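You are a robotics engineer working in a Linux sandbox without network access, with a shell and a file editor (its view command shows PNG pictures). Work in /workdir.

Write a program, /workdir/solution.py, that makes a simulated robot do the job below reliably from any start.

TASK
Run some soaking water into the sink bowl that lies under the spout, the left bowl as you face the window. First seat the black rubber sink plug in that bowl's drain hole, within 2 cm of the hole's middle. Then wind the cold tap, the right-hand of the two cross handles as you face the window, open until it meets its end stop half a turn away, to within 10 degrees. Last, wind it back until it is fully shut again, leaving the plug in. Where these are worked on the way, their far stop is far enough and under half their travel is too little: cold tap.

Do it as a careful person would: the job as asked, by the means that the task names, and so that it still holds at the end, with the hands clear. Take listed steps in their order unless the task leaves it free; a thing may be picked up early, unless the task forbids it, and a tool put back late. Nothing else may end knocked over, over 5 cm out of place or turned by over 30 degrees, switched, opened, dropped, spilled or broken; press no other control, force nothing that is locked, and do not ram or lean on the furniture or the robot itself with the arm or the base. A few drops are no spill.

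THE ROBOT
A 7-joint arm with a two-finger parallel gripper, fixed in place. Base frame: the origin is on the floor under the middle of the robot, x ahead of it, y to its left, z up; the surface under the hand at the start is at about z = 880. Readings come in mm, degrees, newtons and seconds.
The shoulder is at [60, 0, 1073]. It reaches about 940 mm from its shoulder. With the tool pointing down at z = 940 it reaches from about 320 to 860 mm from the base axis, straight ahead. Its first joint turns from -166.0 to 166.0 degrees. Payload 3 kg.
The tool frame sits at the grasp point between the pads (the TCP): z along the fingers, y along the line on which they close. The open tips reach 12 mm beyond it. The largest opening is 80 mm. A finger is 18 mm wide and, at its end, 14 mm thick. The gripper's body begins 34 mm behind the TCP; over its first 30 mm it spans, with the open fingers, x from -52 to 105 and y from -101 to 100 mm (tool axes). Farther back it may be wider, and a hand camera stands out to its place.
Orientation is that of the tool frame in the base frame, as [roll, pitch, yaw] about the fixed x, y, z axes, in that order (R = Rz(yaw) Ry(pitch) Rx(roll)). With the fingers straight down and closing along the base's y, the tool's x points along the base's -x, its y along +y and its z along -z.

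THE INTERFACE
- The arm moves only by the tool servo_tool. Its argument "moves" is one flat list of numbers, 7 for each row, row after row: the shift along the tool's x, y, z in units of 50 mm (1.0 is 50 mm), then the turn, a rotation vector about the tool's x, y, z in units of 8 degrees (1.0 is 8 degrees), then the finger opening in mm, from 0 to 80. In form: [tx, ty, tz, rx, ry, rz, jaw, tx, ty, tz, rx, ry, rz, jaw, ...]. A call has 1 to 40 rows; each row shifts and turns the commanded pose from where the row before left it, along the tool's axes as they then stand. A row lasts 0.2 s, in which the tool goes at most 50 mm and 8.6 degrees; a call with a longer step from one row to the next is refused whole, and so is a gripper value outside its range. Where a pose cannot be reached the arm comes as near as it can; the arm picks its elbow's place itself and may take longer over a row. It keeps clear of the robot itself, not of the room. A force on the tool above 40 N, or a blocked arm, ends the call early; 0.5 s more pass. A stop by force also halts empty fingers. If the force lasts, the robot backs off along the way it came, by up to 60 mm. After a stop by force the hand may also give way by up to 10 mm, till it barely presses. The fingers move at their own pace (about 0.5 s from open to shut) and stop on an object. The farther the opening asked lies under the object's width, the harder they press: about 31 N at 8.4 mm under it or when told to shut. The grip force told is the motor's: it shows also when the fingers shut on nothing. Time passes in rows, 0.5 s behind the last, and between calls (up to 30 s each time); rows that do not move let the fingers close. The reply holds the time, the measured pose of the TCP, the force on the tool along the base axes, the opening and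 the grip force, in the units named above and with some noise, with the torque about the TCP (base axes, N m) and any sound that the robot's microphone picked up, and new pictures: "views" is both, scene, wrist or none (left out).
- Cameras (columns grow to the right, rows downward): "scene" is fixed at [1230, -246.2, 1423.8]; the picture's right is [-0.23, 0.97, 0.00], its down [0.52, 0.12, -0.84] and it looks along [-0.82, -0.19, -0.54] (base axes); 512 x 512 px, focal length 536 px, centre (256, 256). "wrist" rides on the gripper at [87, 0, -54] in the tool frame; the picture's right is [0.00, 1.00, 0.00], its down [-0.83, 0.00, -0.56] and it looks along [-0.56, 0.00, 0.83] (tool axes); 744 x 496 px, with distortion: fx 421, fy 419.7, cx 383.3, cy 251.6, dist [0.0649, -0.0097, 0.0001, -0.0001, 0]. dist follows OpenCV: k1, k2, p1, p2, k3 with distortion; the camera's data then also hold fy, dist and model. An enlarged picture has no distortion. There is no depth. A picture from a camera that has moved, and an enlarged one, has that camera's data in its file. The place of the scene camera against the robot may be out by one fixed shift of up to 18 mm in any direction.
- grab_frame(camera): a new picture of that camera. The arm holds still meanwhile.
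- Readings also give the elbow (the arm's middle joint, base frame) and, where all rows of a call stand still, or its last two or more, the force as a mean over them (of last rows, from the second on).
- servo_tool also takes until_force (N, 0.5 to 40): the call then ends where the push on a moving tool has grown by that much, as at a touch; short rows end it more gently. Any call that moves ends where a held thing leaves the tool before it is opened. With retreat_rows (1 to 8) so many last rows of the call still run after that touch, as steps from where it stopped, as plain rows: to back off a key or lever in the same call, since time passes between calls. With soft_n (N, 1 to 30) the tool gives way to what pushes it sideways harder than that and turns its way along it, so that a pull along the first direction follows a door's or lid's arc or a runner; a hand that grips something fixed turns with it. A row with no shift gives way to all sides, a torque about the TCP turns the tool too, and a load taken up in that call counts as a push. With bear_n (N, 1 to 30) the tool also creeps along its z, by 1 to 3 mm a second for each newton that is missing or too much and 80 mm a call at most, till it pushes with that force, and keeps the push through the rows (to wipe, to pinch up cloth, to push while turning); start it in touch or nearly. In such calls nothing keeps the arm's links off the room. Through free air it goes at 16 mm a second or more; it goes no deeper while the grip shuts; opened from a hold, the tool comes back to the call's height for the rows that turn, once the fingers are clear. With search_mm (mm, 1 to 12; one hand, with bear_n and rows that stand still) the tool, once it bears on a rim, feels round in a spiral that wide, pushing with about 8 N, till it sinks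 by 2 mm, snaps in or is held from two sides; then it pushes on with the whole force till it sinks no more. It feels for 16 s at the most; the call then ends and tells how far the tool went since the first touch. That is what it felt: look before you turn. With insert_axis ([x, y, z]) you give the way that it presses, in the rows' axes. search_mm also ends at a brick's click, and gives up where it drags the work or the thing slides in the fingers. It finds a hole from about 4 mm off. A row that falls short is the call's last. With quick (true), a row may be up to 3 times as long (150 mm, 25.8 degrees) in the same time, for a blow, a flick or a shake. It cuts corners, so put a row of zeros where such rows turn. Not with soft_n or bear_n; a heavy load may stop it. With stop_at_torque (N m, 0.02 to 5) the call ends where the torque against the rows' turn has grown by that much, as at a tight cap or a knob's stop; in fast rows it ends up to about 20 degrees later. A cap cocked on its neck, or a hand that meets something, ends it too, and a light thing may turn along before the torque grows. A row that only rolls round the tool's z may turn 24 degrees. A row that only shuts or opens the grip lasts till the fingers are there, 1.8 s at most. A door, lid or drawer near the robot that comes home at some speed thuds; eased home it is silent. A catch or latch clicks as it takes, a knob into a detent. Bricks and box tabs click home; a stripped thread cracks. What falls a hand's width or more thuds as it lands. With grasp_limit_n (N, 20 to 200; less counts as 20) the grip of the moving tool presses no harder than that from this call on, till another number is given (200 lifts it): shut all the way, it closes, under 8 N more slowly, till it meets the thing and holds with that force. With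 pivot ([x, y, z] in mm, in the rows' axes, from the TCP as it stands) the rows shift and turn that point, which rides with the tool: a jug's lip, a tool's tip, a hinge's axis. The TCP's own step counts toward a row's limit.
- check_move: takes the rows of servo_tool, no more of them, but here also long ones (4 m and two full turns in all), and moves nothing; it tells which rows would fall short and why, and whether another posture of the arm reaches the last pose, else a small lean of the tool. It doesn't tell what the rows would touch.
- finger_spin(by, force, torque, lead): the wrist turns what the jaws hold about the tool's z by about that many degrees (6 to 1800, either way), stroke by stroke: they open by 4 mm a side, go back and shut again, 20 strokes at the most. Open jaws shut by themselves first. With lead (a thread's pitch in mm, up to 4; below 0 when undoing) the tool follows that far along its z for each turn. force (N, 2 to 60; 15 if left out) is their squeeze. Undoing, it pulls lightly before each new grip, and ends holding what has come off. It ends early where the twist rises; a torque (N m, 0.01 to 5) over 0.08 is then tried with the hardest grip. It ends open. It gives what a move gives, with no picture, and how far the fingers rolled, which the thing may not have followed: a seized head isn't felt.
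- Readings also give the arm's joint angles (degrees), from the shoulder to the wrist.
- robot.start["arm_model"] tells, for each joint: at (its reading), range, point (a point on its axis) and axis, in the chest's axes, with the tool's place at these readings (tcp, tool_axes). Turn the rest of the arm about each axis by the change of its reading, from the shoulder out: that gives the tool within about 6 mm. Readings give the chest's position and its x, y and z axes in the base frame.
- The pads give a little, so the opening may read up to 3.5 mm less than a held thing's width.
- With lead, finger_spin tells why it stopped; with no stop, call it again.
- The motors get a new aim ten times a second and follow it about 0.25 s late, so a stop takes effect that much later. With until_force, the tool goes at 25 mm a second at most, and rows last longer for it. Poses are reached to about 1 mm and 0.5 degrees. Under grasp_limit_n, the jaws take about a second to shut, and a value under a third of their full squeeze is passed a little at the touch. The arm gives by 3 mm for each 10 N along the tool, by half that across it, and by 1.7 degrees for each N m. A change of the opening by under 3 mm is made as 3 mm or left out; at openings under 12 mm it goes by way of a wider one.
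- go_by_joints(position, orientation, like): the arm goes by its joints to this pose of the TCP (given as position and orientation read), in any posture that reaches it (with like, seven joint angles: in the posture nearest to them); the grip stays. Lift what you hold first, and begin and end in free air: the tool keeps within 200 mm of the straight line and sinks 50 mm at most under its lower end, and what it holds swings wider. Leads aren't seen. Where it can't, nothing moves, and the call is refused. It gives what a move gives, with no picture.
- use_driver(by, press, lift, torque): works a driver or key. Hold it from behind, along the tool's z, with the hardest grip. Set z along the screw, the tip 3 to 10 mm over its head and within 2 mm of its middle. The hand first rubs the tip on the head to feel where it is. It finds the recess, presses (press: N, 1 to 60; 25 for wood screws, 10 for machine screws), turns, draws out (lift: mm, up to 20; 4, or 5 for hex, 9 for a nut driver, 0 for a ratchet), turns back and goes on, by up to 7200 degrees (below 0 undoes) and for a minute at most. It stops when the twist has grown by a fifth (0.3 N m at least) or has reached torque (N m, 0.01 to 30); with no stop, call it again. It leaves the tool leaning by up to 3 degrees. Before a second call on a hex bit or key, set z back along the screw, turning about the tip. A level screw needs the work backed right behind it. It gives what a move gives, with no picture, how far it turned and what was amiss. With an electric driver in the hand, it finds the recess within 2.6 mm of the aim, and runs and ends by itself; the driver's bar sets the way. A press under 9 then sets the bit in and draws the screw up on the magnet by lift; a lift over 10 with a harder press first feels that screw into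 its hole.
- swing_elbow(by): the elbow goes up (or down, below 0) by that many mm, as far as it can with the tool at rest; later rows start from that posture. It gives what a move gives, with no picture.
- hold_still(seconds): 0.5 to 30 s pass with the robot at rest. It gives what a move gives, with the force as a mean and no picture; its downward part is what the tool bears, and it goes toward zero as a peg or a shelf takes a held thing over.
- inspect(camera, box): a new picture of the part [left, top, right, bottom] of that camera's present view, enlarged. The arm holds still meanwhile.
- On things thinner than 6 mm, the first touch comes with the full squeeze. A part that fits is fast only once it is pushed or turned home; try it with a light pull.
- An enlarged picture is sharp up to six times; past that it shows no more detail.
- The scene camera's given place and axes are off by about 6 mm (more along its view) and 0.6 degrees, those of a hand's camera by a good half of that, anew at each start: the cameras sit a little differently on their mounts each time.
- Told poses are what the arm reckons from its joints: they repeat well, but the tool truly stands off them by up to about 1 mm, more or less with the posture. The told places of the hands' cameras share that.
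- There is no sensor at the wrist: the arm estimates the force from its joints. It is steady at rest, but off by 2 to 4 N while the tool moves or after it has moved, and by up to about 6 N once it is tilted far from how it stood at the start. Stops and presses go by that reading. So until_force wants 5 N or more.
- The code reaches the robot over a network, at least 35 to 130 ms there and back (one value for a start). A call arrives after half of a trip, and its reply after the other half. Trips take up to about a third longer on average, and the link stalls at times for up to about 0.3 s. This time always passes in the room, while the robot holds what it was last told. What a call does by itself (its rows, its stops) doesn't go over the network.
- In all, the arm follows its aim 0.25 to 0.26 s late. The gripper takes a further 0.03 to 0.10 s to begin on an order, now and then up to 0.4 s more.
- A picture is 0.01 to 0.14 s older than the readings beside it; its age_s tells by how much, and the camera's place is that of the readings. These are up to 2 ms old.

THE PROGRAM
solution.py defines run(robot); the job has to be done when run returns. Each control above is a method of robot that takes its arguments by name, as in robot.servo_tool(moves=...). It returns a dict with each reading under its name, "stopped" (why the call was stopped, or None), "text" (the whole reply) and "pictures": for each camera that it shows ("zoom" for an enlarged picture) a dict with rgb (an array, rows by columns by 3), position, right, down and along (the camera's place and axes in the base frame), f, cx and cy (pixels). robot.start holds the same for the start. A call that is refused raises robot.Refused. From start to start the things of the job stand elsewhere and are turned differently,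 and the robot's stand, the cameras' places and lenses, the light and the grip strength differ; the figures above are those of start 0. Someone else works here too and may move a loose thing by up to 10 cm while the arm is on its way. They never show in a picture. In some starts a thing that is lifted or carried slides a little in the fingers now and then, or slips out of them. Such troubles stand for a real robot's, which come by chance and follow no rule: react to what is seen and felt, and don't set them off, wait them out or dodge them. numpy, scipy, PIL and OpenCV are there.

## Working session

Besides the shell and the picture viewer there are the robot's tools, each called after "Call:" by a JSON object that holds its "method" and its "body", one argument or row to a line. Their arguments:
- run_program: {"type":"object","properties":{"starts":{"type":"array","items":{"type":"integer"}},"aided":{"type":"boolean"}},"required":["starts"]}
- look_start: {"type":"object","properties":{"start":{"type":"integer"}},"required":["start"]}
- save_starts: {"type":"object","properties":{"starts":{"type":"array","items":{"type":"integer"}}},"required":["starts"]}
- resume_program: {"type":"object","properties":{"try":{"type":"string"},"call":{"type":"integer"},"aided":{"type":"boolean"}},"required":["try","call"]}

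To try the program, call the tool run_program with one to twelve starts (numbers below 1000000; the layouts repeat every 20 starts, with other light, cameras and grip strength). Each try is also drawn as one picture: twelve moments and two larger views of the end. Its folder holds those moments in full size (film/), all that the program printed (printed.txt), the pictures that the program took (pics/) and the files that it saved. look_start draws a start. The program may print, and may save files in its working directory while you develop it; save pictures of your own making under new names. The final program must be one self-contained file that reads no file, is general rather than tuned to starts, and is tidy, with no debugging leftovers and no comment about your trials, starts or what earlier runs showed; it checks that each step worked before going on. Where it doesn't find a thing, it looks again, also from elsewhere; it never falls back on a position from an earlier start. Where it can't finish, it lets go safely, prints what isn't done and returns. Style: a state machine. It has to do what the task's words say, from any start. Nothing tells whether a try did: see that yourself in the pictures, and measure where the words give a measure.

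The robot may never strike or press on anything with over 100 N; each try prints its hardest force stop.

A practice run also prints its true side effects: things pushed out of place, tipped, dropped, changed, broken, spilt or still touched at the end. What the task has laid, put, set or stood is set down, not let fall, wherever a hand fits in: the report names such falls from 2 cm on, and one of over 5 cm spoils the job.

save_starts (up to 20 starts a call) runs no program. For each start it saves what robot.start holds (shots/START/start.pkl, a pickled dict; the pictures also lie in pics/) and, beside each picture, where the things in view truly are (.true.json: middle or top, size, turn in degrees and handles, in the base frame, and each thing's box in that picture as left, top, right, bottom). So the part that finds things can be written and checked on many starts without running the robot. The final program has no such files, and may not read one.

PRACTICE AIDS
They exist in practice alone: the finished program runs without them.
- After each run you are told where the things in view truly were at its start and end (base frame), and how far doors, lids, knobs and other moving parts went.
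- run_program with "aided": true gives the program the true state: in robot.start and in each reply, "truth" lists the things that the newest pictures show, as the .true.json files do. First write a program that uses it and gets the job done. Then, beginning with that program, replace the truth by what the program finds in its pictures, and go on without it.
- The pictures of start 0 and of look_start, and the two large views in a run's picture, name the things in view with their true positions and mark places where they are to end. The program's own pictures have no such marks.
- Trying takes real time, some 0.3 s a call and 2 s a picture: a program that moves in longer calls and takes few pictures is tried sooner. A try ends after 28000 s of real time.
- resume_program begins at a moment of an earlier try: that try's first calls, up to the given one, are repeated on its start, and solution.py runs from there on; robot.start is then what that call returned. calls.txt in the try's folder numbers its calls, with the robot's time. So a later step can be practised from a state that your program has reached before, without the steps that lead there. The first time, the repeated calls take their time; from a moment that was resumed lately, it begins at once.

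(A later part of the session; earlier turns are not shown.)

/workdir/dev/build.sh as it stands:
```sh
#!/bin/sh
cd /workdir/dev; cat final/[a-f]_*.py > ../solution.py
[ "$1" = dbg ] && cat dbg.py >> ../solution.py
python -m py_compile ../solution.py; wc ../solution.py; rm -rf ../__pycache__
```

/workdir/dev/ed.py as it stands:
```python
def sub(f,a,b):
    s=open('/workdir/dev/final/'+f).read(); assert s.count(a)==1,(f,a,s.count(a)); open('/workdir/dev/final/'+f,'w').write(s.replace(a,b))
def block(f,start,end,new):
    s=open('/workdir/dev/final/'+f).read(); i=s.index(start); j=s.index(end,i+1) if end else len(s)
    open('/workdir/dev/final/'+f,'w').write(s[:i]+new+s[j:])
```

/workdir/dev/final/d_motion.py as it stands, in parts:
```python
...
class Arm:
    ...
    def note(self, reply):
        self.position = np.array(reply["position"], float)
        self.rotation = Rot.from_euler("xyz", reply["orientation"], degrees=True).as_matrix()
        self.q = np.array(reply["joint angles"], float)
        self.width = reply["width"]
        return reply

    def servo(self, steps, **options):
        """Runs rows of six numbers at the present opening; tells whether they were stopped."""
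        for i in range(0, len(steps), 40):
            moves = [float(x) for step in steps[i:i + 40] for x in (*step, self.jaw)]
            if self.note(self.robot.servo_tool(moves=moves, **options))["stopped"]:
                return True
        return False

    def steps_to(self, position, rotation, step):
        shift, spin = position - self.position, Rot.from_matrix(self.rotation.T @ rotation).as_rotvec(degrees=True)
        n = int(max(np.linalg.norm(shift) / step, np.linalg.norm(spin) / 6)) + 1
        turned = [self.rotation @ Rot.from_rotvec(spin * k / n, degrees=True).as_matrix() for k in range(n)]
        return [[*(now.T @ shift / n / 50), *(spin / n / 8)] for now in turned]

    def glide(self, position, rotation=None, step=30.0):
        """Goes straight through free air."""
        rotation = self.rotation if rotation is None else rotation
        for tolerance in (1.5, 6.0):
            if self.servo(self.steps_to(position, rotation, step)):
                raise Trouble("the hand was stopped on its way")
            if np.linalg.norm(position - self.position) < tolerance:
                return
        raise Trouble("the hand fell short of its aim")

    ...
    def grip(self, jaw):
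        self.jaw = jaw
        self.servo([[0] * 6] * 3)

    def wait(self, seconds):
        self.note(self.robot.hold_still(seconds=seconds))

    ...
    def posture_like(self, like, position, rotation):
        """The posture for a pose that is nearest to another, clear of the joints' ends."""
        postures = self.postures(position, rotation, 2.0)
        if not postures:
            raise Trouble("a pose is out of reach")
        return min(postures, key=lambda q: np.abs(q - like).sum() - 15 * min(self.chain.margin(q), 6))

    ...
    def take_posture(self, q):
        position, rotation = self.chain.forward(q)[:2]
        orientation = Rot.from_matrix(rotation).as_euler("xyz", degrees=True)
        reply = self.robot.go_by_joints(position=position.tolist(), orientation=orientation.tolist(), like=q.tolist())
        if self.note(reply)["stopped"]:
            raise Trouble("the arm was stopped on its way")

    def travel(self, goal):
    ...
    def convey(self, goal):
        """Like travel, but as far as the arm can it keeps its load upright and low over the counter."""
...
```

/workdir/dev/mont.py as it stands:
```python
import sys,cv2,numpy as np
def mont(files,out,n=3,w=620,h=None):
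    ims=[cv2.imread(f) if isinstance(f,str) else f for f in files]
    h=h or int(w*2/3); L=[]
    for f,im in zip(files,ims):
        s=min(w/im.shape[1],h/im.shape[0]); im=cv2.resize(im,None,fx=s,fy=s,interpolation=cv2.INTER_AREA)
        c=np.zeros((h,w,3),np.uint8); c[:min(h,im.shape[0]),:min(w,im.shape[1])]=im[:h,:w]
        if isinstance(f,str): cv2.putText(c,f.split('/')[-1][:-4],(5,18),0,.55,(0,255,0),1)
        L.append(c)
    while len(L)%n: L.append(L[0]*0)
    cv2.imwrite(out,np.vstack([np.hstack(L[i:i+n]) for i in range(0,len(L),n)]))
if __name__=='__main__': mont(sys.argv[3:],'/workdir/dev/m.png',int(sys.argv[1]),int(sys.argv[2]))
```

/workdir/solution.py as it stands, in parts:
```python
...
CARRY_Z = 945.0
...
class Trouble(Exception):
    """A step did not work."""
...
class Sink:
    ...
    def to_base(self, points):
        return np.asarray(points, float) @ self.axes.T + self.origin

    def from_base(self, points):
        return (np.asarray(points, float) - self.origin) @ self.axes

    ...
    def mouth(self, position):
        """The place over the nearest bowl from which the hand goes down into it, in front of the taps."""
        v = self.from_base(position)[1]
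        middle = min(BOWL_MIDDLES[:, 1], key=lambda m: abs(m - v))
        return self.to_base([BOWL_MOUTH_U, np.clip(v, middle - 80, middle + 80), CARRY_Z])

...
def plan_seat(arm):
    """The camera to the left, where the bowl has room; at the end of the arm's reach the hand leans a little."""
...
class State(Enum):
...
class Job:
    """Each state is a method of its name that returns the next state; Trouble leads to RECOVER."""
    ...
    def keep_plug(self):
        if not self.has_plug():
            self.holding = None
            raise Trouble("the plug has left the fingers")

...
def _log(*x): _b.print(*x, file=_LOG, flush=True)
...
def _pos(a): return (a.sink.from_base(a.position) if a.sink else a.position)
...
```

View /workdir/dev/m.png

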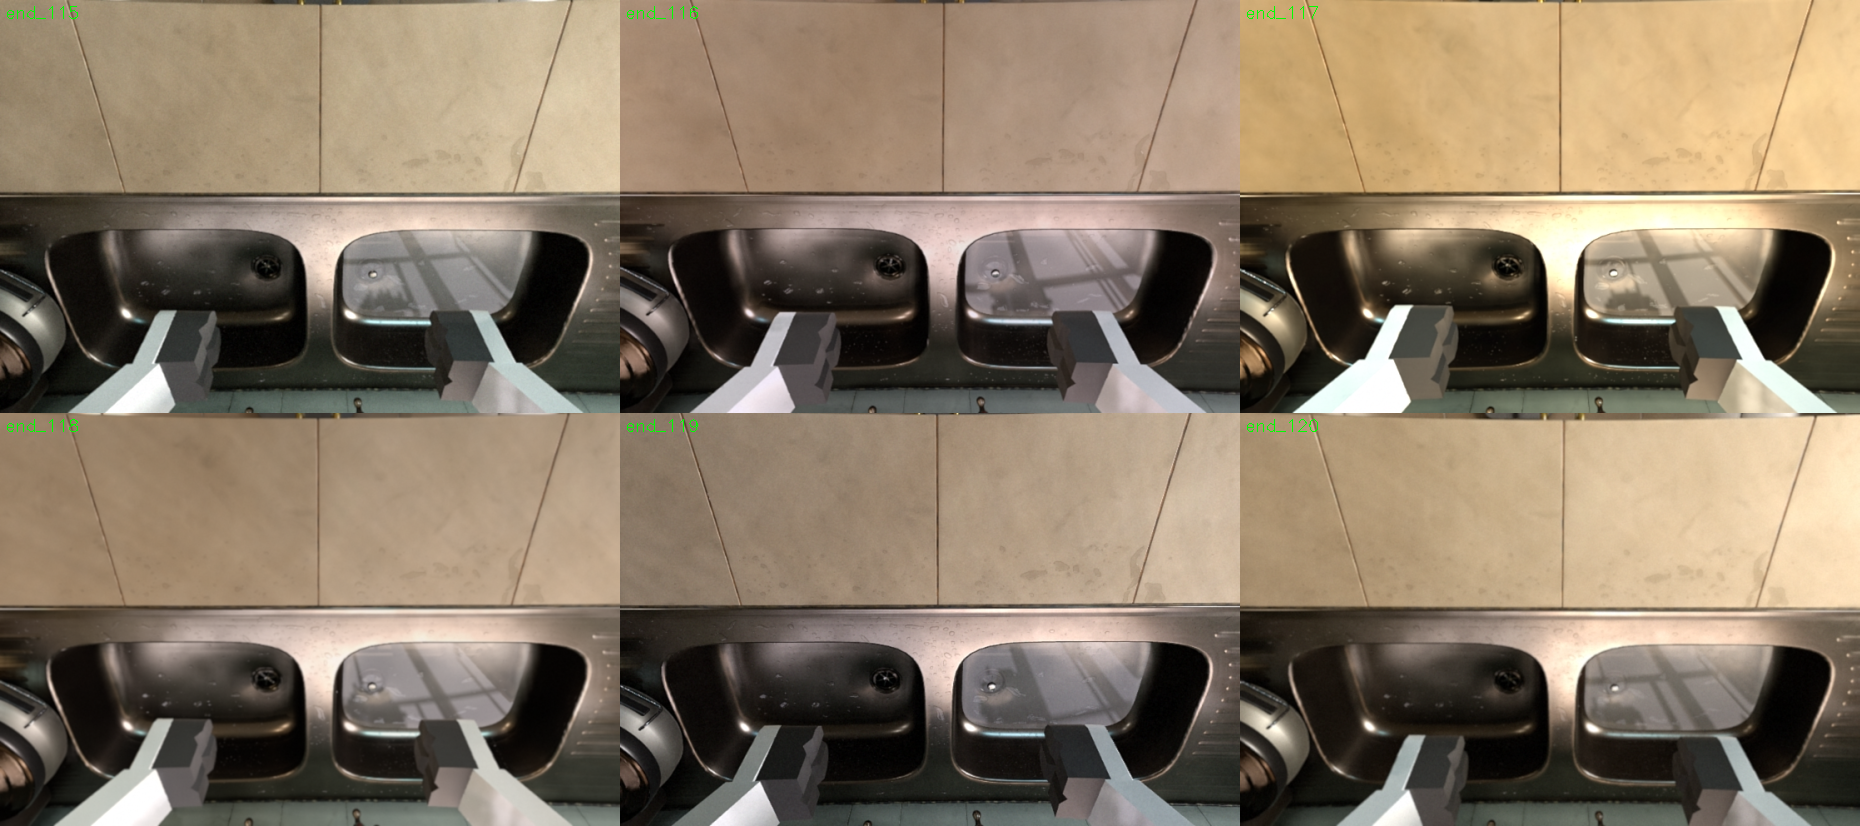

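```bash
cd /workdir/dev; python - <<'E'
from ed import *
sub('d_motion.py','''        self.width = reply["width"]
        return reply
''','''        self.width = reply["width"]
        self.stopped = reply.get("stopped")
''')
sub('d_motion.py','''            if self.note(self.robot.servo_tool(moves=moves, **options))["stopped"]:
                return True
''','''            self.note(self.robot.servo_tool(moves=moves, **options))
            if self.stopped:
                return True
''')
sub('d_motion.py','''raise Trouble("the hand was stopped on its way")''','''raise Trouble(f"a move was stopped: {self.stopped}")''')
sub('d_motion.py','''        reply = self.robot.go_by_joints(position=position.tolist(), orientation=orientation.tolist(), like=q.tolist())
        if self.note(reply)["stopped"]:
            raise Trouble("the arm was stopped on its way")
''','''        self.note(self.robot.go_by_joints(position=position.tolist(), orientation=orientation.tolist(), like=q.tolist()))
        if self.stopped:
            raise Trouble(f"a move was stopped: {self.stopped}")
''')
E
cat > inj_drop.py <<'E'

_carry = Job.carry
def _inj(self):
    if getattr(self, 'injected', False): return _carry(self)
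    self.injected = True
    arm, sink = self.arm, self.sink
    rng = np.random.default_rng(int(abs(sum(self.robot.start['position'])) * 10) + int(self.robot.start['pictures']['wrist']['rgb'].sum()) % 1000)
    rotation, posture = plan_seat(arm)
    arm.convey(arm.posture_like(posture, sink.to_base([-320, 50, CARRY_Z]), rotation))
    steps = arm.steps_to(sink.mouth(sink.origin), rotation, 25)
    k = int(rng.integers(4, len(steps) + 1))
    moves = [float(x) for i, s in enumerate(steps[:k + 2]) for x in (*s, 0 if i < k - 1 else 40)]
    arm.note(self.robot.servo_tool(moves=moves, views='both'))
    arm.grip(0); arm.wait(1.5)
    r = self.robot.grab_frame(camera='wrist')
    _log('INJECT drop', k, len(steps), _pos(arm), [(t['name'], {a: (sink.from_base(b) if a in ('middle', 'top') else b) for a, b in t.items() if a not in ('name', 'box')}) for t in r.get('truth', []) if 'plug' in t['name'] and 'hole' not in t['name']])
    self.keep_plug()
Job.carry = _inj
Job.find_tap = lambda self: State.END
E
./build.sh dbg; cat inj_drop.py >> ../solution.py
```

```text
 1116  6298 50772 ../solution.py
```

Call:
{"method": "run_program", "body": {
  "starts": [40,41,42,44,45,46,47,49],
  "aided": true
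}}

```text
start 40: the program ran to its end; ended at 124 s after 82 calls; force stops 0; side effects: none; picture: runs/011_start40/film.png
truly, at the start (base frame, mm): sink plug middle [317.0, -328.0, 895.0], turned -36.0 degrees; left bowl plug hole top [734.0, -363.0, 738.0], turned -135.0 degrees; cold tap middle [642.0, -596.0, 1049.0], turned to 0.0 degrees (shut 0.0, open 180.0)
truly, at the end (base frame, mm): sink plug middle [732.0, -363.0, 753.0], turned -178.0 degrees; left bowl plug hole top [734.0, -363.0, 738.0], turned -135.0 degrees; cold tap middle [642.0, -596.0, 1049.0], turned to 0.0 degrees (shut 0.0, open 180.0); hot tap middle [766.0, -472.0, 1036.0], turned to 0.0 degrees (shut 0.0, open 180.0); swivel spout middle [760.0, -482.0, 1215.0], turned to 0.0 degrees (shut 0.0, open 104.0)
truly, parts that move: cold tap turns from 0 (shut) to 180 (open) degrees: 0 at the start, 0 to 0 on the way, 0 at the end; swivel spout turns from 0 (shut) to 104 (open) degrees: 0 at the start, 0 to 0 on the way, 0 at the end; hot tap turns from 0 (shut) to 180 (open) degrees: 0 at the start, 0 to 0 on the way, 0 at the end
CARRY: the plug has left the fingers
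Not done: the cold tap was not wound open to its stop.

start 41: the program ran to its end; ended at 139 s after 89 calls; force stops 0; side effects: none; picture: runs/011_start41/film.png
truly, at the start (base frame, mm): sink plug middle [218.0, -344.0, 895.0], turned 167.0 degrees; left bowl plug hole top [212.0, -726.0, 738.0], turned 180.0 degrees; cold tap middle [-18.0, -826.0, 1049.0], turned to 0.0 degrees (shut 0.0, open 180.0)
truly, at the end (base frame, mm): sink plug middle [212.0, -726.0, 753.0], turned 63.0 degrees; left bowl plug hole top [212.0, -726.0, 738.0], turned 180.0 degrees; cold tap middle [-18.0, -826.0, 1049.0], turned to 0.0 degrees (shut 0.0, open 180.0); hot tap middle [158.0, -826.0, 1036.0], turned to 0.0 degrees (shut 0.0, open 180.0); swivel spout middle [146.0, -828.0, 1215.0], turned to 0.0 degrees (shut 0.0, open 104.0)
truly, parts that move: cold tap turns from 0 (shut) to 180 (open) degrees: 0 at the start, 0 to 0 on the way, 0 at the end; hot tap turns from 0 (shut) to 180 (open) degrees: 0 at the start, 0 to 0 on the way, 0 at the end; swivel spout turns from 0 (shut) to 104 (open) degrees: 0 at the start, 0 to 0 on the way, 0 at the end
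CARRY: the plug has left the fingers
Not done: the cold tap was not wound open to its stop.

start 42: the program ran to its end; ended at 191 s after 112 calls; force stops 0; side effects: right plug was dropped, not set down; picture: runs/011_start42/film.png
truly, at the start (base frame, mm): sink plug middle [118.0, -427.0, 895.0], turned 146.0 degrees; left bowl plug hole top [262.0, -726.0, 738.0], turned 180.0 degrees; cold tap middle [32.0, -826.0, 1049.0], turned to 0.0 degrees (shut 0.0, open 180.0)
truly, at the end (base frame, mm): sink plug middle [317.0, -607.0, 760.0], turned 154.0 degrees; left bowl plug hole top [262.0, -726.0, 738.0], turned 180.0 degrees; cold tap middle [32.0, -826.0, 1049.0], turned to 0.0 degrees (shut 0.0, open 180.0); hot tap middle [208.0, -826.0, 1036.0], turned to 0.0 degrees (shut 0.0, open 180.0); swivel spout middle [196.0, -828.0, 1215.0], turned to 0.0 degrees (shut 0.0, open 104.0)
truly, parts that move: cold tap turns from 0 (shut) to 180 (open) degrees: 0 at the start, 0 to 0 on the way, 0 at the end; swivel spout turns from 0 (shut) to 104 (open) degrees: 0 at the start, 0 to 0 on the way, 0 at the end; hot tap turns from 0 (shut) to 180 (open) degrees: 0 at the start, 0 to 0 on the way, 0 at the end
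CARRY: the plug has left the fingers
HOVER: a pose is out of reach
HOVER: a pose is out of reach
HOVER: a pose is out of reach
HOVER: a pose is out of reach
HOVER: a pose is out of reach
HOVER: a pose is out of reach
HOVER: a pose is out of reach
Not done: the plug is not seated; the cold tap was not wound open to its stop.

start 44: the program ran to its end; ended at 86 s after 58 calls; force stops 0; side effects: none; picture: runs/011_start44/film.png
truly, at the start (base frame, mm): sink plug middle [113.0, -380.0, 895.0], turned -23.0 degrees; left bowl plug hole top [212.0, -726.0, 738.0], turned -180.0 degrees; cold tap middle [-18.0, -826.0, 1049.0], turned to 0.0 degrees (shut 0.0, open 180.0)
truly, at the end (base frame, mm): sink plug middle [213.0, -727.0, 753.0], turned -37.0 degrees; left bowl plug hole top [212.0, -726.0, 738.0], turned -180.0 degrees; cold tap middle [-18.0, -826.0, 1049.0], turned to 0.0 degrees (shut 0.0, open 180.0); hot tap middle [158.0, -826.0, 1036.0], turned to 0.0 degrees (shut 0.0, open 180.0); swivel spout middle [147.0, -828.0, 1215.0], turned to 0.0 degrees (shut 0.0, open 104.0)
truly, parts that move: cold tap turns from 0 (shut) to 180 (open) degrees: 0 at the start, 0 to 0 on the way, 0 at the end; swivel spout turns from 0 (shut) to 104 (open) degrees: 0 at the start, 0 to 0 on the way, 0 at the end; hot tap turns from 0 (shut) to 180 (open) degrees: 0 at the start, 0 to 0 on the way, 0 at the end
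CARRY: the plug has left the fingers
Not done: the cold tap was not wound open to its stop.

start 45: the program ran to its end; ended at 112 s after 75 calls; force stops 0; side effects: none; picture: runs/011_start45/film.png
truly, at the start (base frame, mm): sink plug middle [265.0, 181.0, 895.0], turned -30.0 degrees; left bowl plug hole top [726.0, 312.0, 738.0], turned -90.0 degrees; cold tap middle [826.0, 82.0, 1049.0], turned to 0.0 degrees (shut 0.0, open 180.0); swivel spout middle [828.0, 247.0, 1215.0], turned to 0.0 degrees (shut 0.0, open 104.0)
truly, at the end (base frame, mm): sink plug middle [726.0, 314.0, 753.0], turned 176.0 degrees; left bowl plug hole top [726.0, 312.0, 738.0], turned -90.0 degrees; hot tap middle [826.0, 258.0, 1036.0], turned to 0.0 degrees (shut 0.0, open 180.0); swivel spout middle [828.0, 247.0, 1215.0], turned to 0.0 degrees (shut 0.0, open 104.0)
truly, parts that move: cold tap turns from 0 (shut) to 180 (open) degrees: 0 at the start, 0 to 0 on the way, 0 at the end; swivel spout turns from 0 (shut) to 104 (open) degrees: 0 at the start, 0 to 0 on the way, 0 at the end; hot tap turns from 0 (shut) to 180 (open) degrees: 0 at the start, 0 to 0 on the way, 0 at the end
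CARRY: the plug has left the fingers
Not done: the cold tap was not wound open to its stop.

start 46: the program ran to its end; ended at 377 s after 259 calls; force stops 0; side effects: right plug tipped; picture: runs/011_start46/film.png
truly, at the start (base frame, mm): sink plug middle [319.0, -116.0, 895.0], turned -74.0 degrees; left bowl plug hole top [726.0, 112.0, 738.0], turned -90.0 degrees; cold tap middle [826.0, -118.0, 1049.0], turned to 0.0 degrees (shut 0.0, open 180.0); swivel spout middle [828.0, 47.0, 1215.0], turned to 0.0 degrees (shut 0.0, open 104.0)
truly, at the end (base frame, mm): sink plug middle [416.0, 150.0, 896.0], turned -2.0 degrees; left bowl plug hole top [726.0, 112.0, 738.0], turned -90.0 degrees; cold tap middle [826.0, -118.0, 1049.0], turned to 0.0 degrees (shut 0.0, open 180.0)
truly, parts that move: cold tap turns from 0 (shut) to 180 (open) degrees: 0 at the start, 0 to 0 on the way, 0 at the end; swivel spout turns from 0 (shut) to 104 (open) degrees: 0 at the start, 0 to 0 on the way, 0 at the end; hot tap turns from 0 (shut) to 180 (open) degrees: 0 at the start, 0 to 0 on the way, 0 at the end
CARRY: the plug has left the fingers
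HOVER: too many attempts
HOVER: too many attempts
HOVER: too many attempts
HOVER: too many attempts
HOVER: too many attempts
HOVER: too many attempts
FIND_PLUG: too many attempts
Not done: the plug is not seated; the cold tap was not wound open to its stop.

start 47: the program ran to its end; ended at 316 s after 202 calls; force stops 0; side effects: right plug tipped; right plug was dropped, not set down; picture: runs/011_start47/film.png
truly, at the start (base frame, mm): sink plug middle [532.0, -143.0, 895.0], turned 148.0 degrees; left bowl plug hole top [663.0, -434.0, 738.0], turned -135.0 degrees; cold tap middle [571.0, -667.0, 1049.0], turned to 0.0 degrees (shut 0.0, open 180.0)
truly, at the end (base frame, mm): sink plug middle [752.0, -439.0, 761.0], turned 179.0 degrees; left bowl plug hole top [663.0, -434.0, 738.0], turned -135.0 degrees; cold tap middle [571.0, -667.0, 1049.0], turned to 0.0 degrees (shut 0.0, open 180.0); hot tap middle [695.0, -543.0, 1036.0], turned to 0.0 degrees (shut 0.0, open 180.0); pot lid middle [148.0, -935.0, 1023.0], turned -130.0 degrees; steel pot middle [148.0, -936.0, 936.0], turned -179.0 degrees; swivel spout middle [689.0, -552.0, 1215.0], turned to 0.0 degrees (shut 0.0, open 104.0)
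truly, parts that move: cold tap turns from 0 (shut) to 180 (open) degrees: 0 at the start, 0 to 0 on the way, 0 at the end; swivel spout turns from 0 (shut) to 104 (open) degrees: 0 at the start, 0 to 0 on the way, 0 at the end; hot tap turns from 0 (shut) to 180 (open) degrees: 0 at the start, 0 to 0 on the way, 0 at the end
CARRY: the plug has left the fingers
FIND_PLUG: the plug is not in sight
FIND_PLUG: the plug is not in sight
FIND_PLUG: the plug is not in sight
FIND_PLUG: the plug is not in sight
FIND_PLUG: the plug is not in sight
FIND_PLUG: the plug is not in sight
FIND_PLUG: the plug is not in sight
Not done: the plug is not seated; the cold tap was not wound open to its stop.

start 49: the program ran to its end; ended at 291 s after 186 calls; force stops 0; side effects: right plug tipped; right plug was dropped, not set down; picture: runs/011_start49/film.png
truly, at the start (base frame, mm): sink plug middle [404.0, -36.0, 895.0], turned 42.0 degrees; left bowl plug hole top [726.0, 162.0, 738.0], turned -90.0 degrees; cold tap middle [826.0, -68.0, 1049.0], turned to 0.0 degrees (shut 0.0, open 180.0); swivel spout middle [828.0, 97.0, 1215.0], turned to 0.0 degrees (shut 0.0, open 104.0); hot tap middle [826.0, 108.0, 1036.0], turned to 0.0 degrees (shut 0.0, open 180.0)
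truly, at the end (base frame, mm): sink plug middle [594.0, 203.0, 761.0], turned -169.0 degrees; left bowl plug hole top [726.0, 162.0, 738.0], turned -90.0 degrees; cold tap middle [826.0, -68.0, 1049.0], turned to 0.0 degrees (shut 0.0, open 180.0); hot tap middle [826.0, 108.0, 1036.0], turned to 0.0 degrees (shut 0.0, open 180.0); pot lid middle [716.0, -557.0, 1023.0], turned -85.0 degrees; steel pot middle [716.0, -557.0, 936.0], turned -134.0 degrees; swivel spout middle [828.0, 97.0, 1215.0], turned to 0.0 degrees (shut 0.0, open 104.0)
truly, parts that move: cold tap turns from 0 (shut) to 180 (open) degrees: 0 at the start, 0 to 0 on the way, 0 at the end; swivel spout turns from 0 (shut) to 104 (open) degrees: 0 at the start, 0 to 0 on the way, 0 at the end; hot tap turns from 0 (shut) to 180 (open) degrees: 0 at the start, 0 to 0 on the way, 0 at the end
CARRY: the plug has left the fingers
FIND_PLUG: the plug is not in sight
FIND_PLUG: the plug is not in sight
FIND_PLUG: the plug is not in sight
FIND_PLUG: the plug is not in sight
FIND_PLUG: the plug is not in sight
FIND_PLUG: the plug is not in sight
FIND_PLUG: the plug is not in sight
Not done: the plug is not seated; the cold tap was not wound open to its stop.
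```

```bash
cd /workdir/runs; for s in 40 41 42 44 45 46 47 49; do echo == $s; grep -h "INJECT\|SOUND" 011_start$s/log.txt | cut -c1-420; done; sed -n '/INJECT/,$p' 011_start42/log.txt | head -24;  sed -n '/INJECT/,$p' 011_start46/log.txt | head -40
```

```text
== 40
INJECT drop 10 10 [-74.8  52.2 946.2] [('sink plug', {'centre': [712.0, -274.0, 760.0], 'size': [54.0, 54.0, 30.0], 'yaw': -26.0, 'tilt': 0, 'foot_top_z': [745.0, 775.0], 'handles': [[712.0, -274.0, 770.0]]})]
== 41
INJECT drop 9 10 [-75.2  51.3 944.6] [('sink plug', {'centre': [265.0, -615.0, 760.0], 'size': [54.0, 54.0, 30.0], 'yaw': 145.0, 'tilt': 0, 'foot_top_z': [745.0, 775.0], 'handles': [[265.0, -615.0, 770.0]]})]
== 42
INJECT drop 9 10 [-74.6  50.5 944.4] [('sink plug', {'centre': [317.0, -607.0, 760.0], 'size': [54.0, 54.0, 30.0], 'yaw': 154.0, 'tilt': 0, 'foot_top_z': [745.0, 775.0], 'handles': [[317.0, -607.0, 770.0]]})]
== 44
INJECT drop 4 10 [-172.4   49.7  945.3] [('sink plug', {'centre': [268.0, -484.0, 898.0], 'size': [54.0, 54.0, 30.0], 'yaw': -15.0, 'tilt': 0, 'foot_top_z': [883.0, 913.0], 'handles': [[268.0, -484.0, 908.0]]})]
== 45
INJECT drop 5 10 [-148.7   51.7  944.8] [('sink plug', {'centre': [533.0, 366.0, 898.0], 'size': [54.0, 54.0, 30.0], 'yaw': -162.0, 'tilt': 0, 'foot_top_z': [883.0, 913.0], 'handles': [[533.0, 366.0, 908.0]]})]
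== 46
INJECT drop 4 10 [-173.    50.8  944.9] [('sink plug', {'centre': [416.0, 150.0, 896.0], 'size': [54.0, 54.0, 30.0], 'yaw': -2.0, 'tilt': 134, 'foot_top_z': [863.0, 928.0], 'handles': [[423.0, 151.0, 889.0]]})]
== 47
INJECT drop 6 10 [-123.8   50.4  945.1] [('sink plug', {'centre': [752.0, -439.0, 761.0], 'size': [54.0, 54.0, 30.0], 'yaw': 179.0, 'tilt': 134, 'foot_top_z': [723.0, 798.0], 'handles': [[756.0, -433.0, 754.0]]})]
== 49
INJECT drop 8 10 [-75.5  48.9 945.1] [('sink plug', {'centre': [594.0, 203.0, 761.0], 'size': [54.0, 54.0, 30.0], 'yaw': -169.0, 'tilt': 134, 'foot_top_z': [723.0, 798.0], 'handles': [[592.0, 196.0, 754.0]]})]
INJECT drop 9 10 [-74.6  50.5 944.4] [('sink plug', {'centre': [317.0, -607.0, 760.0], 'size': [54.0, 54.0, 30.0], 'yaw': 154.0, 'tilt': 0, 'foot_top_z': [745.0, 775.0], 'handles': [[317.0, -607.0, 770.0]]})]
RECOVER -> FIND_PLUG t 55.0 [-74.6  50.5 944.4] w 0.0 q [-65.  34.  -4.  90.   3.  57. 102.]
    grip 80 None [-74.6  50.5 944.4] F [-0.2, -0.8, 1.2] T [0.33, 0.02, 0.21] w 80.0 0.1
    spot_plug 0.22 [ 428.4 -442.6  889. ]
    spot_plug 0.21 [-133. -764.  754.]
    spot_plug 0.22 [ 740.3 -442.2  889. ]
    spot_plug 0.27 [-125.  -763.5  754. ]
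    spot_plug 0.27 [-466.4 -629.2  889. ]
    spot_plug 0.2 [ 547.9 -761.4  754. ]
    spot_plug 0.81 [ 320.4 -606.8  754. ]
FIND_PLUG -> HOVER t 72.5 [-119.9  100.8  995.2] w 80.0 q [-76.  27.  15.  93.  -8.  61. 107.]
    plan_seat [  0.    0.  -57.3] [-73.  61.  -2.  69.   2.  50.  97.]
    plan_grasp [-26.3 -11.3 -49.6] [ -65.   64.   -3.   59.    2.   87. -181.]
RECOVER -> FIND_PLUG t 72.5 [-119.9  100.8  995.2] w 80.0 q [-76.  27.  15.  93.  -8.  61. 107.]
    grip 80 None [-119.7  101.4  994.9] F [-0.5, -1.4, 1.5] T [0.24, -0.14, 0.11] w 80.0 0.1
    spot_plug 0.24 [-142.9 -908.9  889. ]
    spot_plug 0.24 [-132.8 -763.9  754. ]
    spot_plug 0.24 [ 148.9 -694.5  889. ]
    spot_plug 0.26 [-125.  -763.5  754. ]
    spot_plug 0.25 [-472.6 -628.1  889. ]
    spot_plug 0.23 [ 548.2 -761.4  754. ]
    spot_plug 0.81 [ 319.6 -606.8  754. ]
FIND_PLUG -> HOVER t 90.6 [-119.7  101.7  994.8] w 80.0 q [-76.  27.  15.  93.  -8.  61. 107.]
    plan_seat [  0.    0.  -57.3] [-73.  61.  -2.  69.   2.  50.  97.]
INJECT drop 4 10 [-173.    50.8  944.9] [('sink plug', {'centre': [416.0, 150.0, 896.0], 'size': [54.0, 54.0, 30.0], 'yaw': -2.0, 'tilt': 134, 'foot_top_z': [863.0, 928.0], 'handles': [[423.0, 151.0, 889.0]]})]
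RECOVER -> FIND_PLUG t 49.3 [-173.    50.8  944.9] w 0.0 q [ 17.   4.   2. 134.  -0.  42. 101.]
    grip 80 None [-173.    50.8  944.9] F [1.0, 0.4, 0.4] T [-0.09, 0.19, 0.01] w 79.9 0.1
    spot_plug 0.47 [413.5 150.6 889. ]
FIND_PLUG -> HOVER t 54.5 [-420.1 -125.3 1339.6] w 79.9 q [ 20. -46. -11. 116.  -7. 116.  10.]
    plan_seat [  0.    0.  -57.3] [ 8. 46.  2. 97. -2. 37. 93.]
    plan_grasp [  0.    0.  -57.3] [ 23. -10.   0. 159.   0.  32.  83.]
    spot_plug 0.23 [415.1 137.8 889. ]
HOVER -> FIND_PLUG t 59.3 [-306.9   37.5  978.4] w 79.9 q [ 20. -21.   3. 156.   2.  45.  82.]
    grip 80 None [-306.6   37.4  978.3] F [1.1, 0.6, 1.5] T [-0.08, 0.08, 0.04] w 79.9 0.1
    spot_plug 0.47 [413.6 150.9 889. ]
FIND_PLUG -> HOVER t 63.8 [-419.7 -124.9 1340.5] w 79.9 q [ 22. -46. -12. 116.  -7. 116.  12.]
    plan_seat [  0.    0.  -57.3] [ 8. 46.  2. 97. -2. 37. 93.]
    plan_grasp [  0.    0.  -57.3] [ 38. -11. -16. 159.  -5.  32.  27.]
    spot_plug 0.47 [416.8 151.7 889. ]
HOVER -> GRASP t 68.8 [-306.3   37.8  978.1] w 79.9 q [ 34. -21. -11. 155.  -6.  45.  27.]
    grip 45 None [-306.2   37.7  977.9] F [1.0, -1.8, 0.2] T [0.15, 0.06, 0.04] w 45.1 0.1
    spot_plug 0.37 [415.2 150.1 889. ]
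GRASP -> HOVER t 72.9 [-303.4   38.4  978.2] w 45.1 q [ 33. -20. -11. 155.  -5.  45.  27.]
    plan_seat [  0.    0.  -57.3] [ 8. 46.  2. 97. -2. 37. 93.]
    plan_grasp [  0.    0.  -57.3] [ 23. -10.   0. 158.   0.  32. -37.]
    spot_plug 0.31 [417.6 158.9 889. ]
HOVER -> FIND_PLUG t 76.6 [-303.4   38.9  978.2] w 45.1 q [ 20. -20.   3. 155.   2.  45. -38.]
    grip 80 None [-303.4   38.9  978.2] F [0.2, 0.0, 0.5] T [-0.04, 0.07, -0.03] w 79.9 0.0
    spot_plug 0.47 [413.7 149.8 889. ]
FIND_PLUG -> HOVER t 81.4 [-420.  -125.1 1340.6] w 79.9 q [  7. -44.  -5. 116.  -3. 115.   3.]
    plan_seat [  0.    0.  -57.3] [ 8. 46.  2. 97. -2. 37. 93.]
    plan_grasp [  0.    0.  -57.3] [ 23. -10.  -0. 159.  -0.  32.  83.]
    spot_plug 0.23 [414.5 137.8 889. ]
HOVER -> FIND_PLUG t 86.5 [-306.5   36.8  977.8] w 79.9 q [ 25. -21.  -2. 156.  -2.  45.  84.]
    grip 80 None [-306.6   36.7  977.9] F [-0.4, -1.2, 1.8] T [0.12, -0.02, 0.16] w 79.9 0.1
    spot_plug 0.46 [413.6 150.8 889. ]
FIND_PLUG -> HOVER t 91.1 [-420.  -124.6 1340. ] w 79.9 q [ 20. -46. -11. 116.  -7. 116.  10.]
    plan_seat [  0.    0.  -57.3] [ 8. 46.  2. 97. -2. 37. 93.]
    plan_grasp [  0.    0.  -57.3] [ 38. -11. -16. 159.  -5.  32. -93.]
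    spot_plug 0.16 [507.2 199.6 889. ]
HOVER -> FIND_PLUG t 96.9 [-306.2   37.5  978.3] w 79.9 q [ 36. -21. -13. 155.  -7.  45. -92.]
    grip 80 None [-306.5   37.8  978.2] F [0.8, 0.2, 1.3] T [-0.04, 0.14, 0.03] w 79.9 0.0
    spot_plug 0.46 [413.6 150.7 889. ]
FIND_PLUG -> HOVER t 102.3 [-420.3 -125.3 1339.8] w 79.9 q [ 20. -46. -11. 116.  -7. 116.  10.]
```

```bash
cd /workdir/runs; ls 011_start46/pics | grep png | head -30 | tr '\n' ' '; echo; ls 011_start47/pics | grep png | head -30| tr '\n' ' '; echo; ls 011_start49/pics | grep png | head -30| tr '\n' ' '; cat ../shots/0/pics/000_wrist.true.json | head -60
```

```text
000_scene.png 000_wrist.png 003_wrist.png 007_wrist.png 009_wrist.png 013_wrist.png 018_wrist.png 022_wrist.png 024_wrist.png 027_wrist.png 036_scene.png 036_wrist.png 039_wrist.png 044_wrist.png 048_wrist.png 053_wrist.png 056_wrist.png 060_wrist.png 065_wrist.png 070_wrist.png 074_wrist.png 078_wrist.png 082_wrist.png 087_wrist.png 091_wrist.png 094_wrist.png 098_wrist.png 103_wrist.png 108_wrist.png 114_wrist.png 
000_scene.png 000_wrist.png 003_wrist.png 007_wrist.png 011_wrist.png 016_wrist.png 019_wrist.png 023_wrist.png 025_wrist.png 029_wrist.png 032_wrist.png 035_wrist.png 038_wrist.png 047_scene.png 047_wrist.png 050_wrist.png 055_wrist.png 058_wrist.png 060_wrist.png 065_wrist.png 070_wrist.png 074_wrist.png 079_wrist.png 084_wrist.png 086_wrist.png 089_wrist.png 094_wrist.png 099_wrist.png 102_wrist.png 107_wrist.png 
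000_scene.png 000_wrist.png 003_wrist.png 007_wrist.png 011_wrist.png 016_wrist.png 019_wrist.png 023_wrist.png 025_wrist.png 029_wrist.png 036_scene.png 036_wrist.png 039_wrist.png 044_wrist.png 047_wrist.png 049_wrist.png 053_wrist.png 058_wrist.png 062_wrist.png 067_wrist.png 072_wrist.png 074_wrist.png 077_wrist.png 081_wrist.png 086_wrist.png 089_wrist.png 094_wrist.png 099_wrist.png 101_wrist.png 104_wrist.png {"time_s": 0.0, "things": [{"name": "sink plug", "centre": [317.0, -328.0, 895.0], "size": [54.0, 54.0, 30.0], "yaw": -36.0, "tilt": 0, "foot_top_z": [880.0, 910.0], "handles": [[317.0, -328.0, 905.0]]}, {"name": "left bowl plug hole", "top": [734.0, -363.0, 738.0], "size": [42.0, 42.0], "yaw": -135.0}, {"name": "cold tap", "centre": [642.0, -596.0, 1049.0], "handles": [[635.0, -590.0, 1049.0]], "moves": "turns", "axis": [-0.71, 0.71, 0.0], "pivot": [682.0, -636.0, 1049.0], "now": 0.0, "shut_open": [0.0, 180.0]}, {"name": "swivel spout", "centre": [760.0, -482.0, 1215.0], "handles": [[762.0, -465.0, 1261.0]], "moves": "turns", "axis": [0.0, 0.0, 1.0], "pivot": [749.0, -569.0, 1088.0], "now": 0.0, "shut_open": [0.0, 104.0]}]}
```

```bash
cd /workdir/runs; cp 011_start46/pics/048_wrist.png /tmp/a46.png; cp 011_start46/pics/060_wrist.png /tmp/b46.png; cp 011_start46/pics/065_wrist.png /tmp/c46.png; cp 011_start47/pics/065_wrist.png /tmp/a47.png; cp 011_start47/pics/070_wrist.png /tmp/b47.png;cp 011_start47/pics/074_wrist.png /tmp/c47.png; cp 011_start49/pics/044_wrist.png /tmp/a49.png; cp 011_start49/pics/053_wrist.png /tmp/b49.png; cp 011_start49/pics/058_wrist.png /tmp/c49.png; python ../dev/mont.py 3 660 /tmp/[abc]46.png /tmp/[abc]47.png /tmp/[abc]49.png
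```

```text
(no output)
```

View /workdir/dev/m.png

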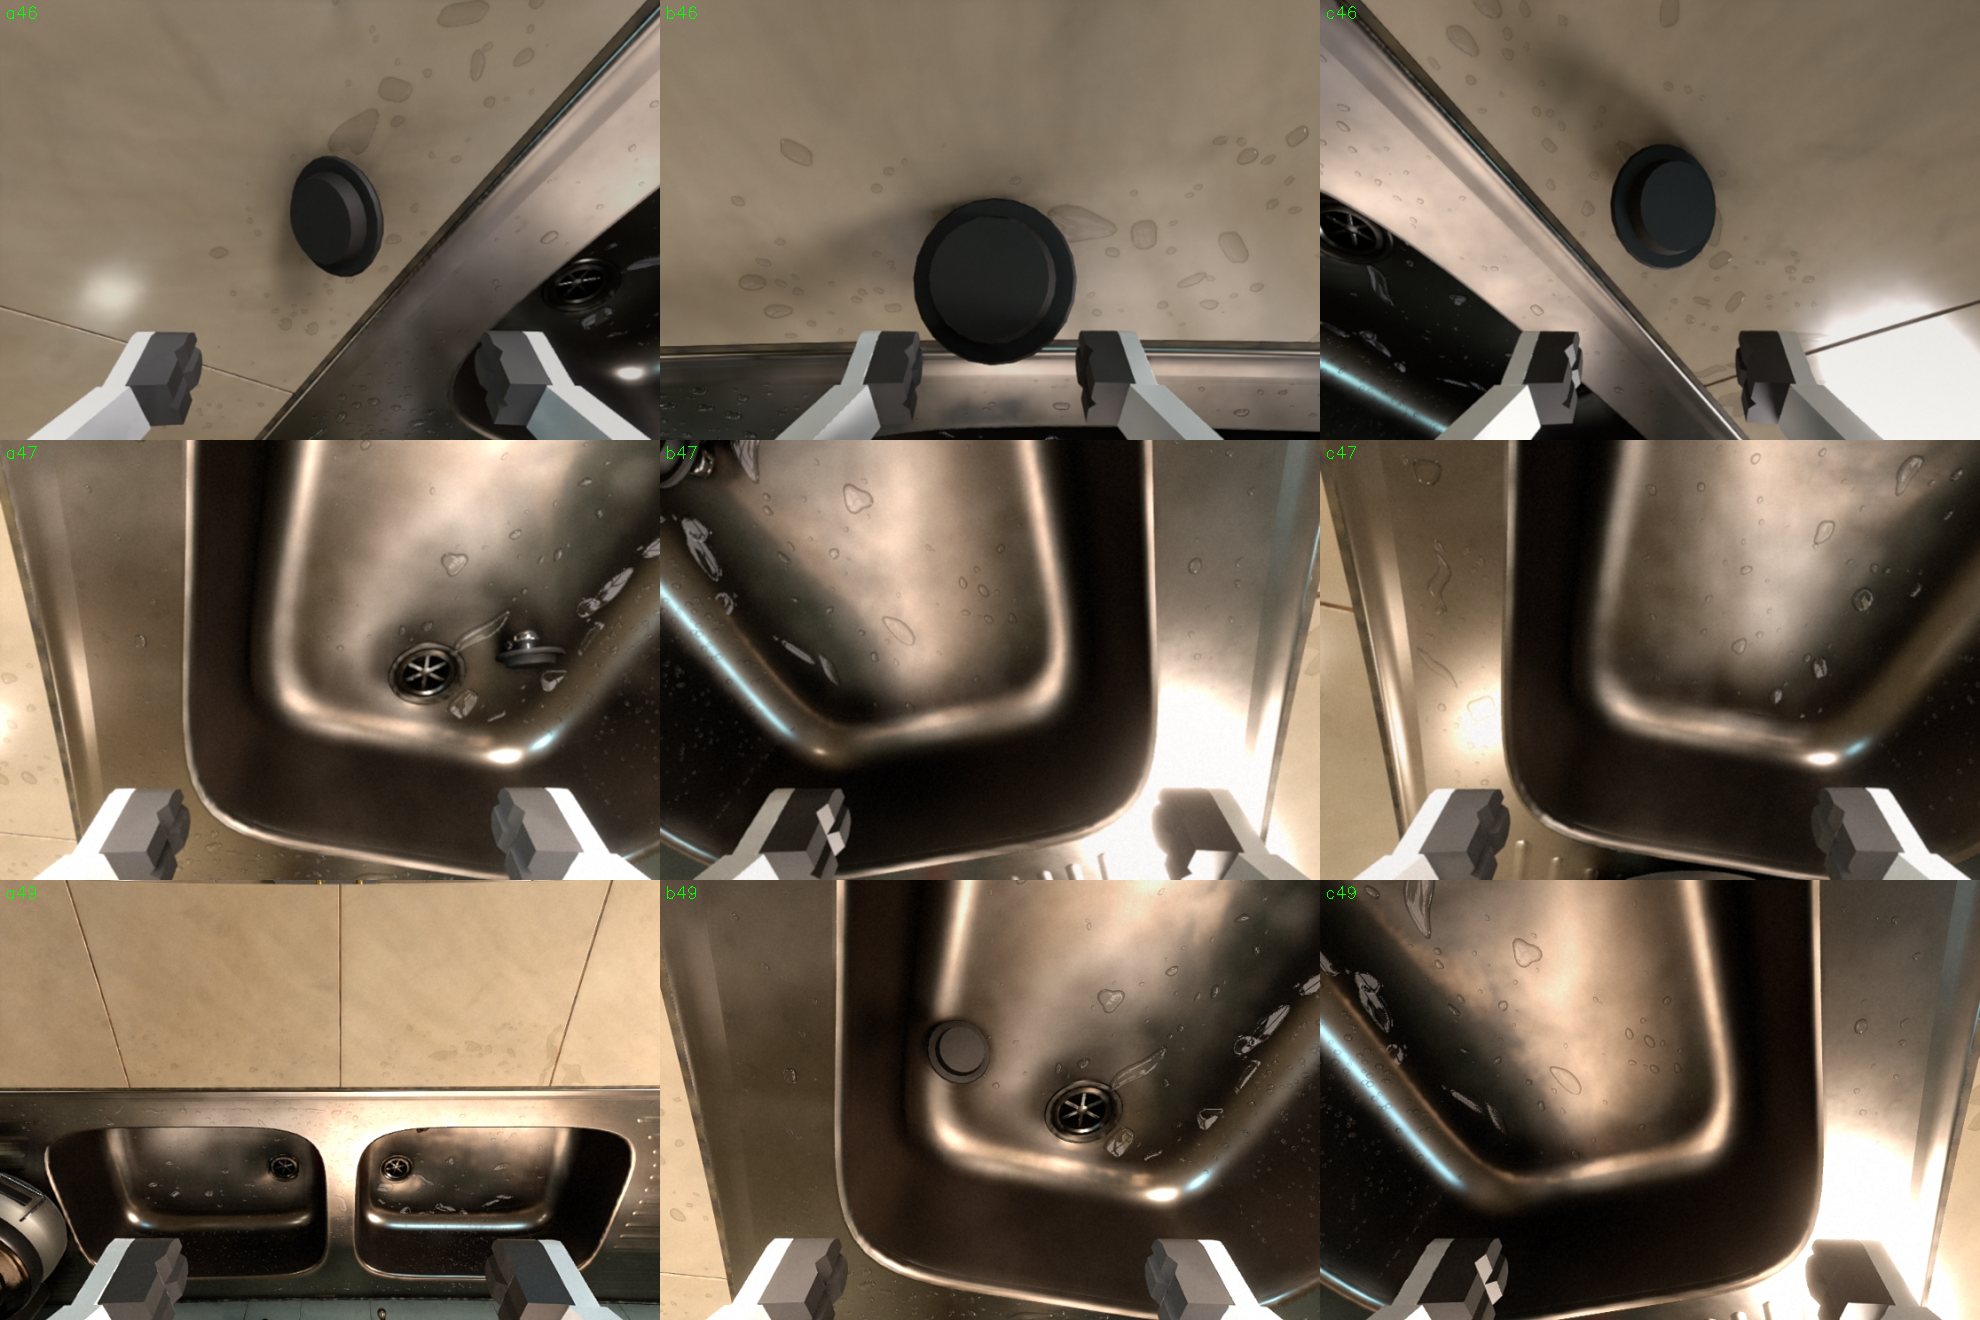

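```bash
cd /workdir/dev; ./build.sh dbg
```

```text
 1116  6298 50772 ../solution.py
```

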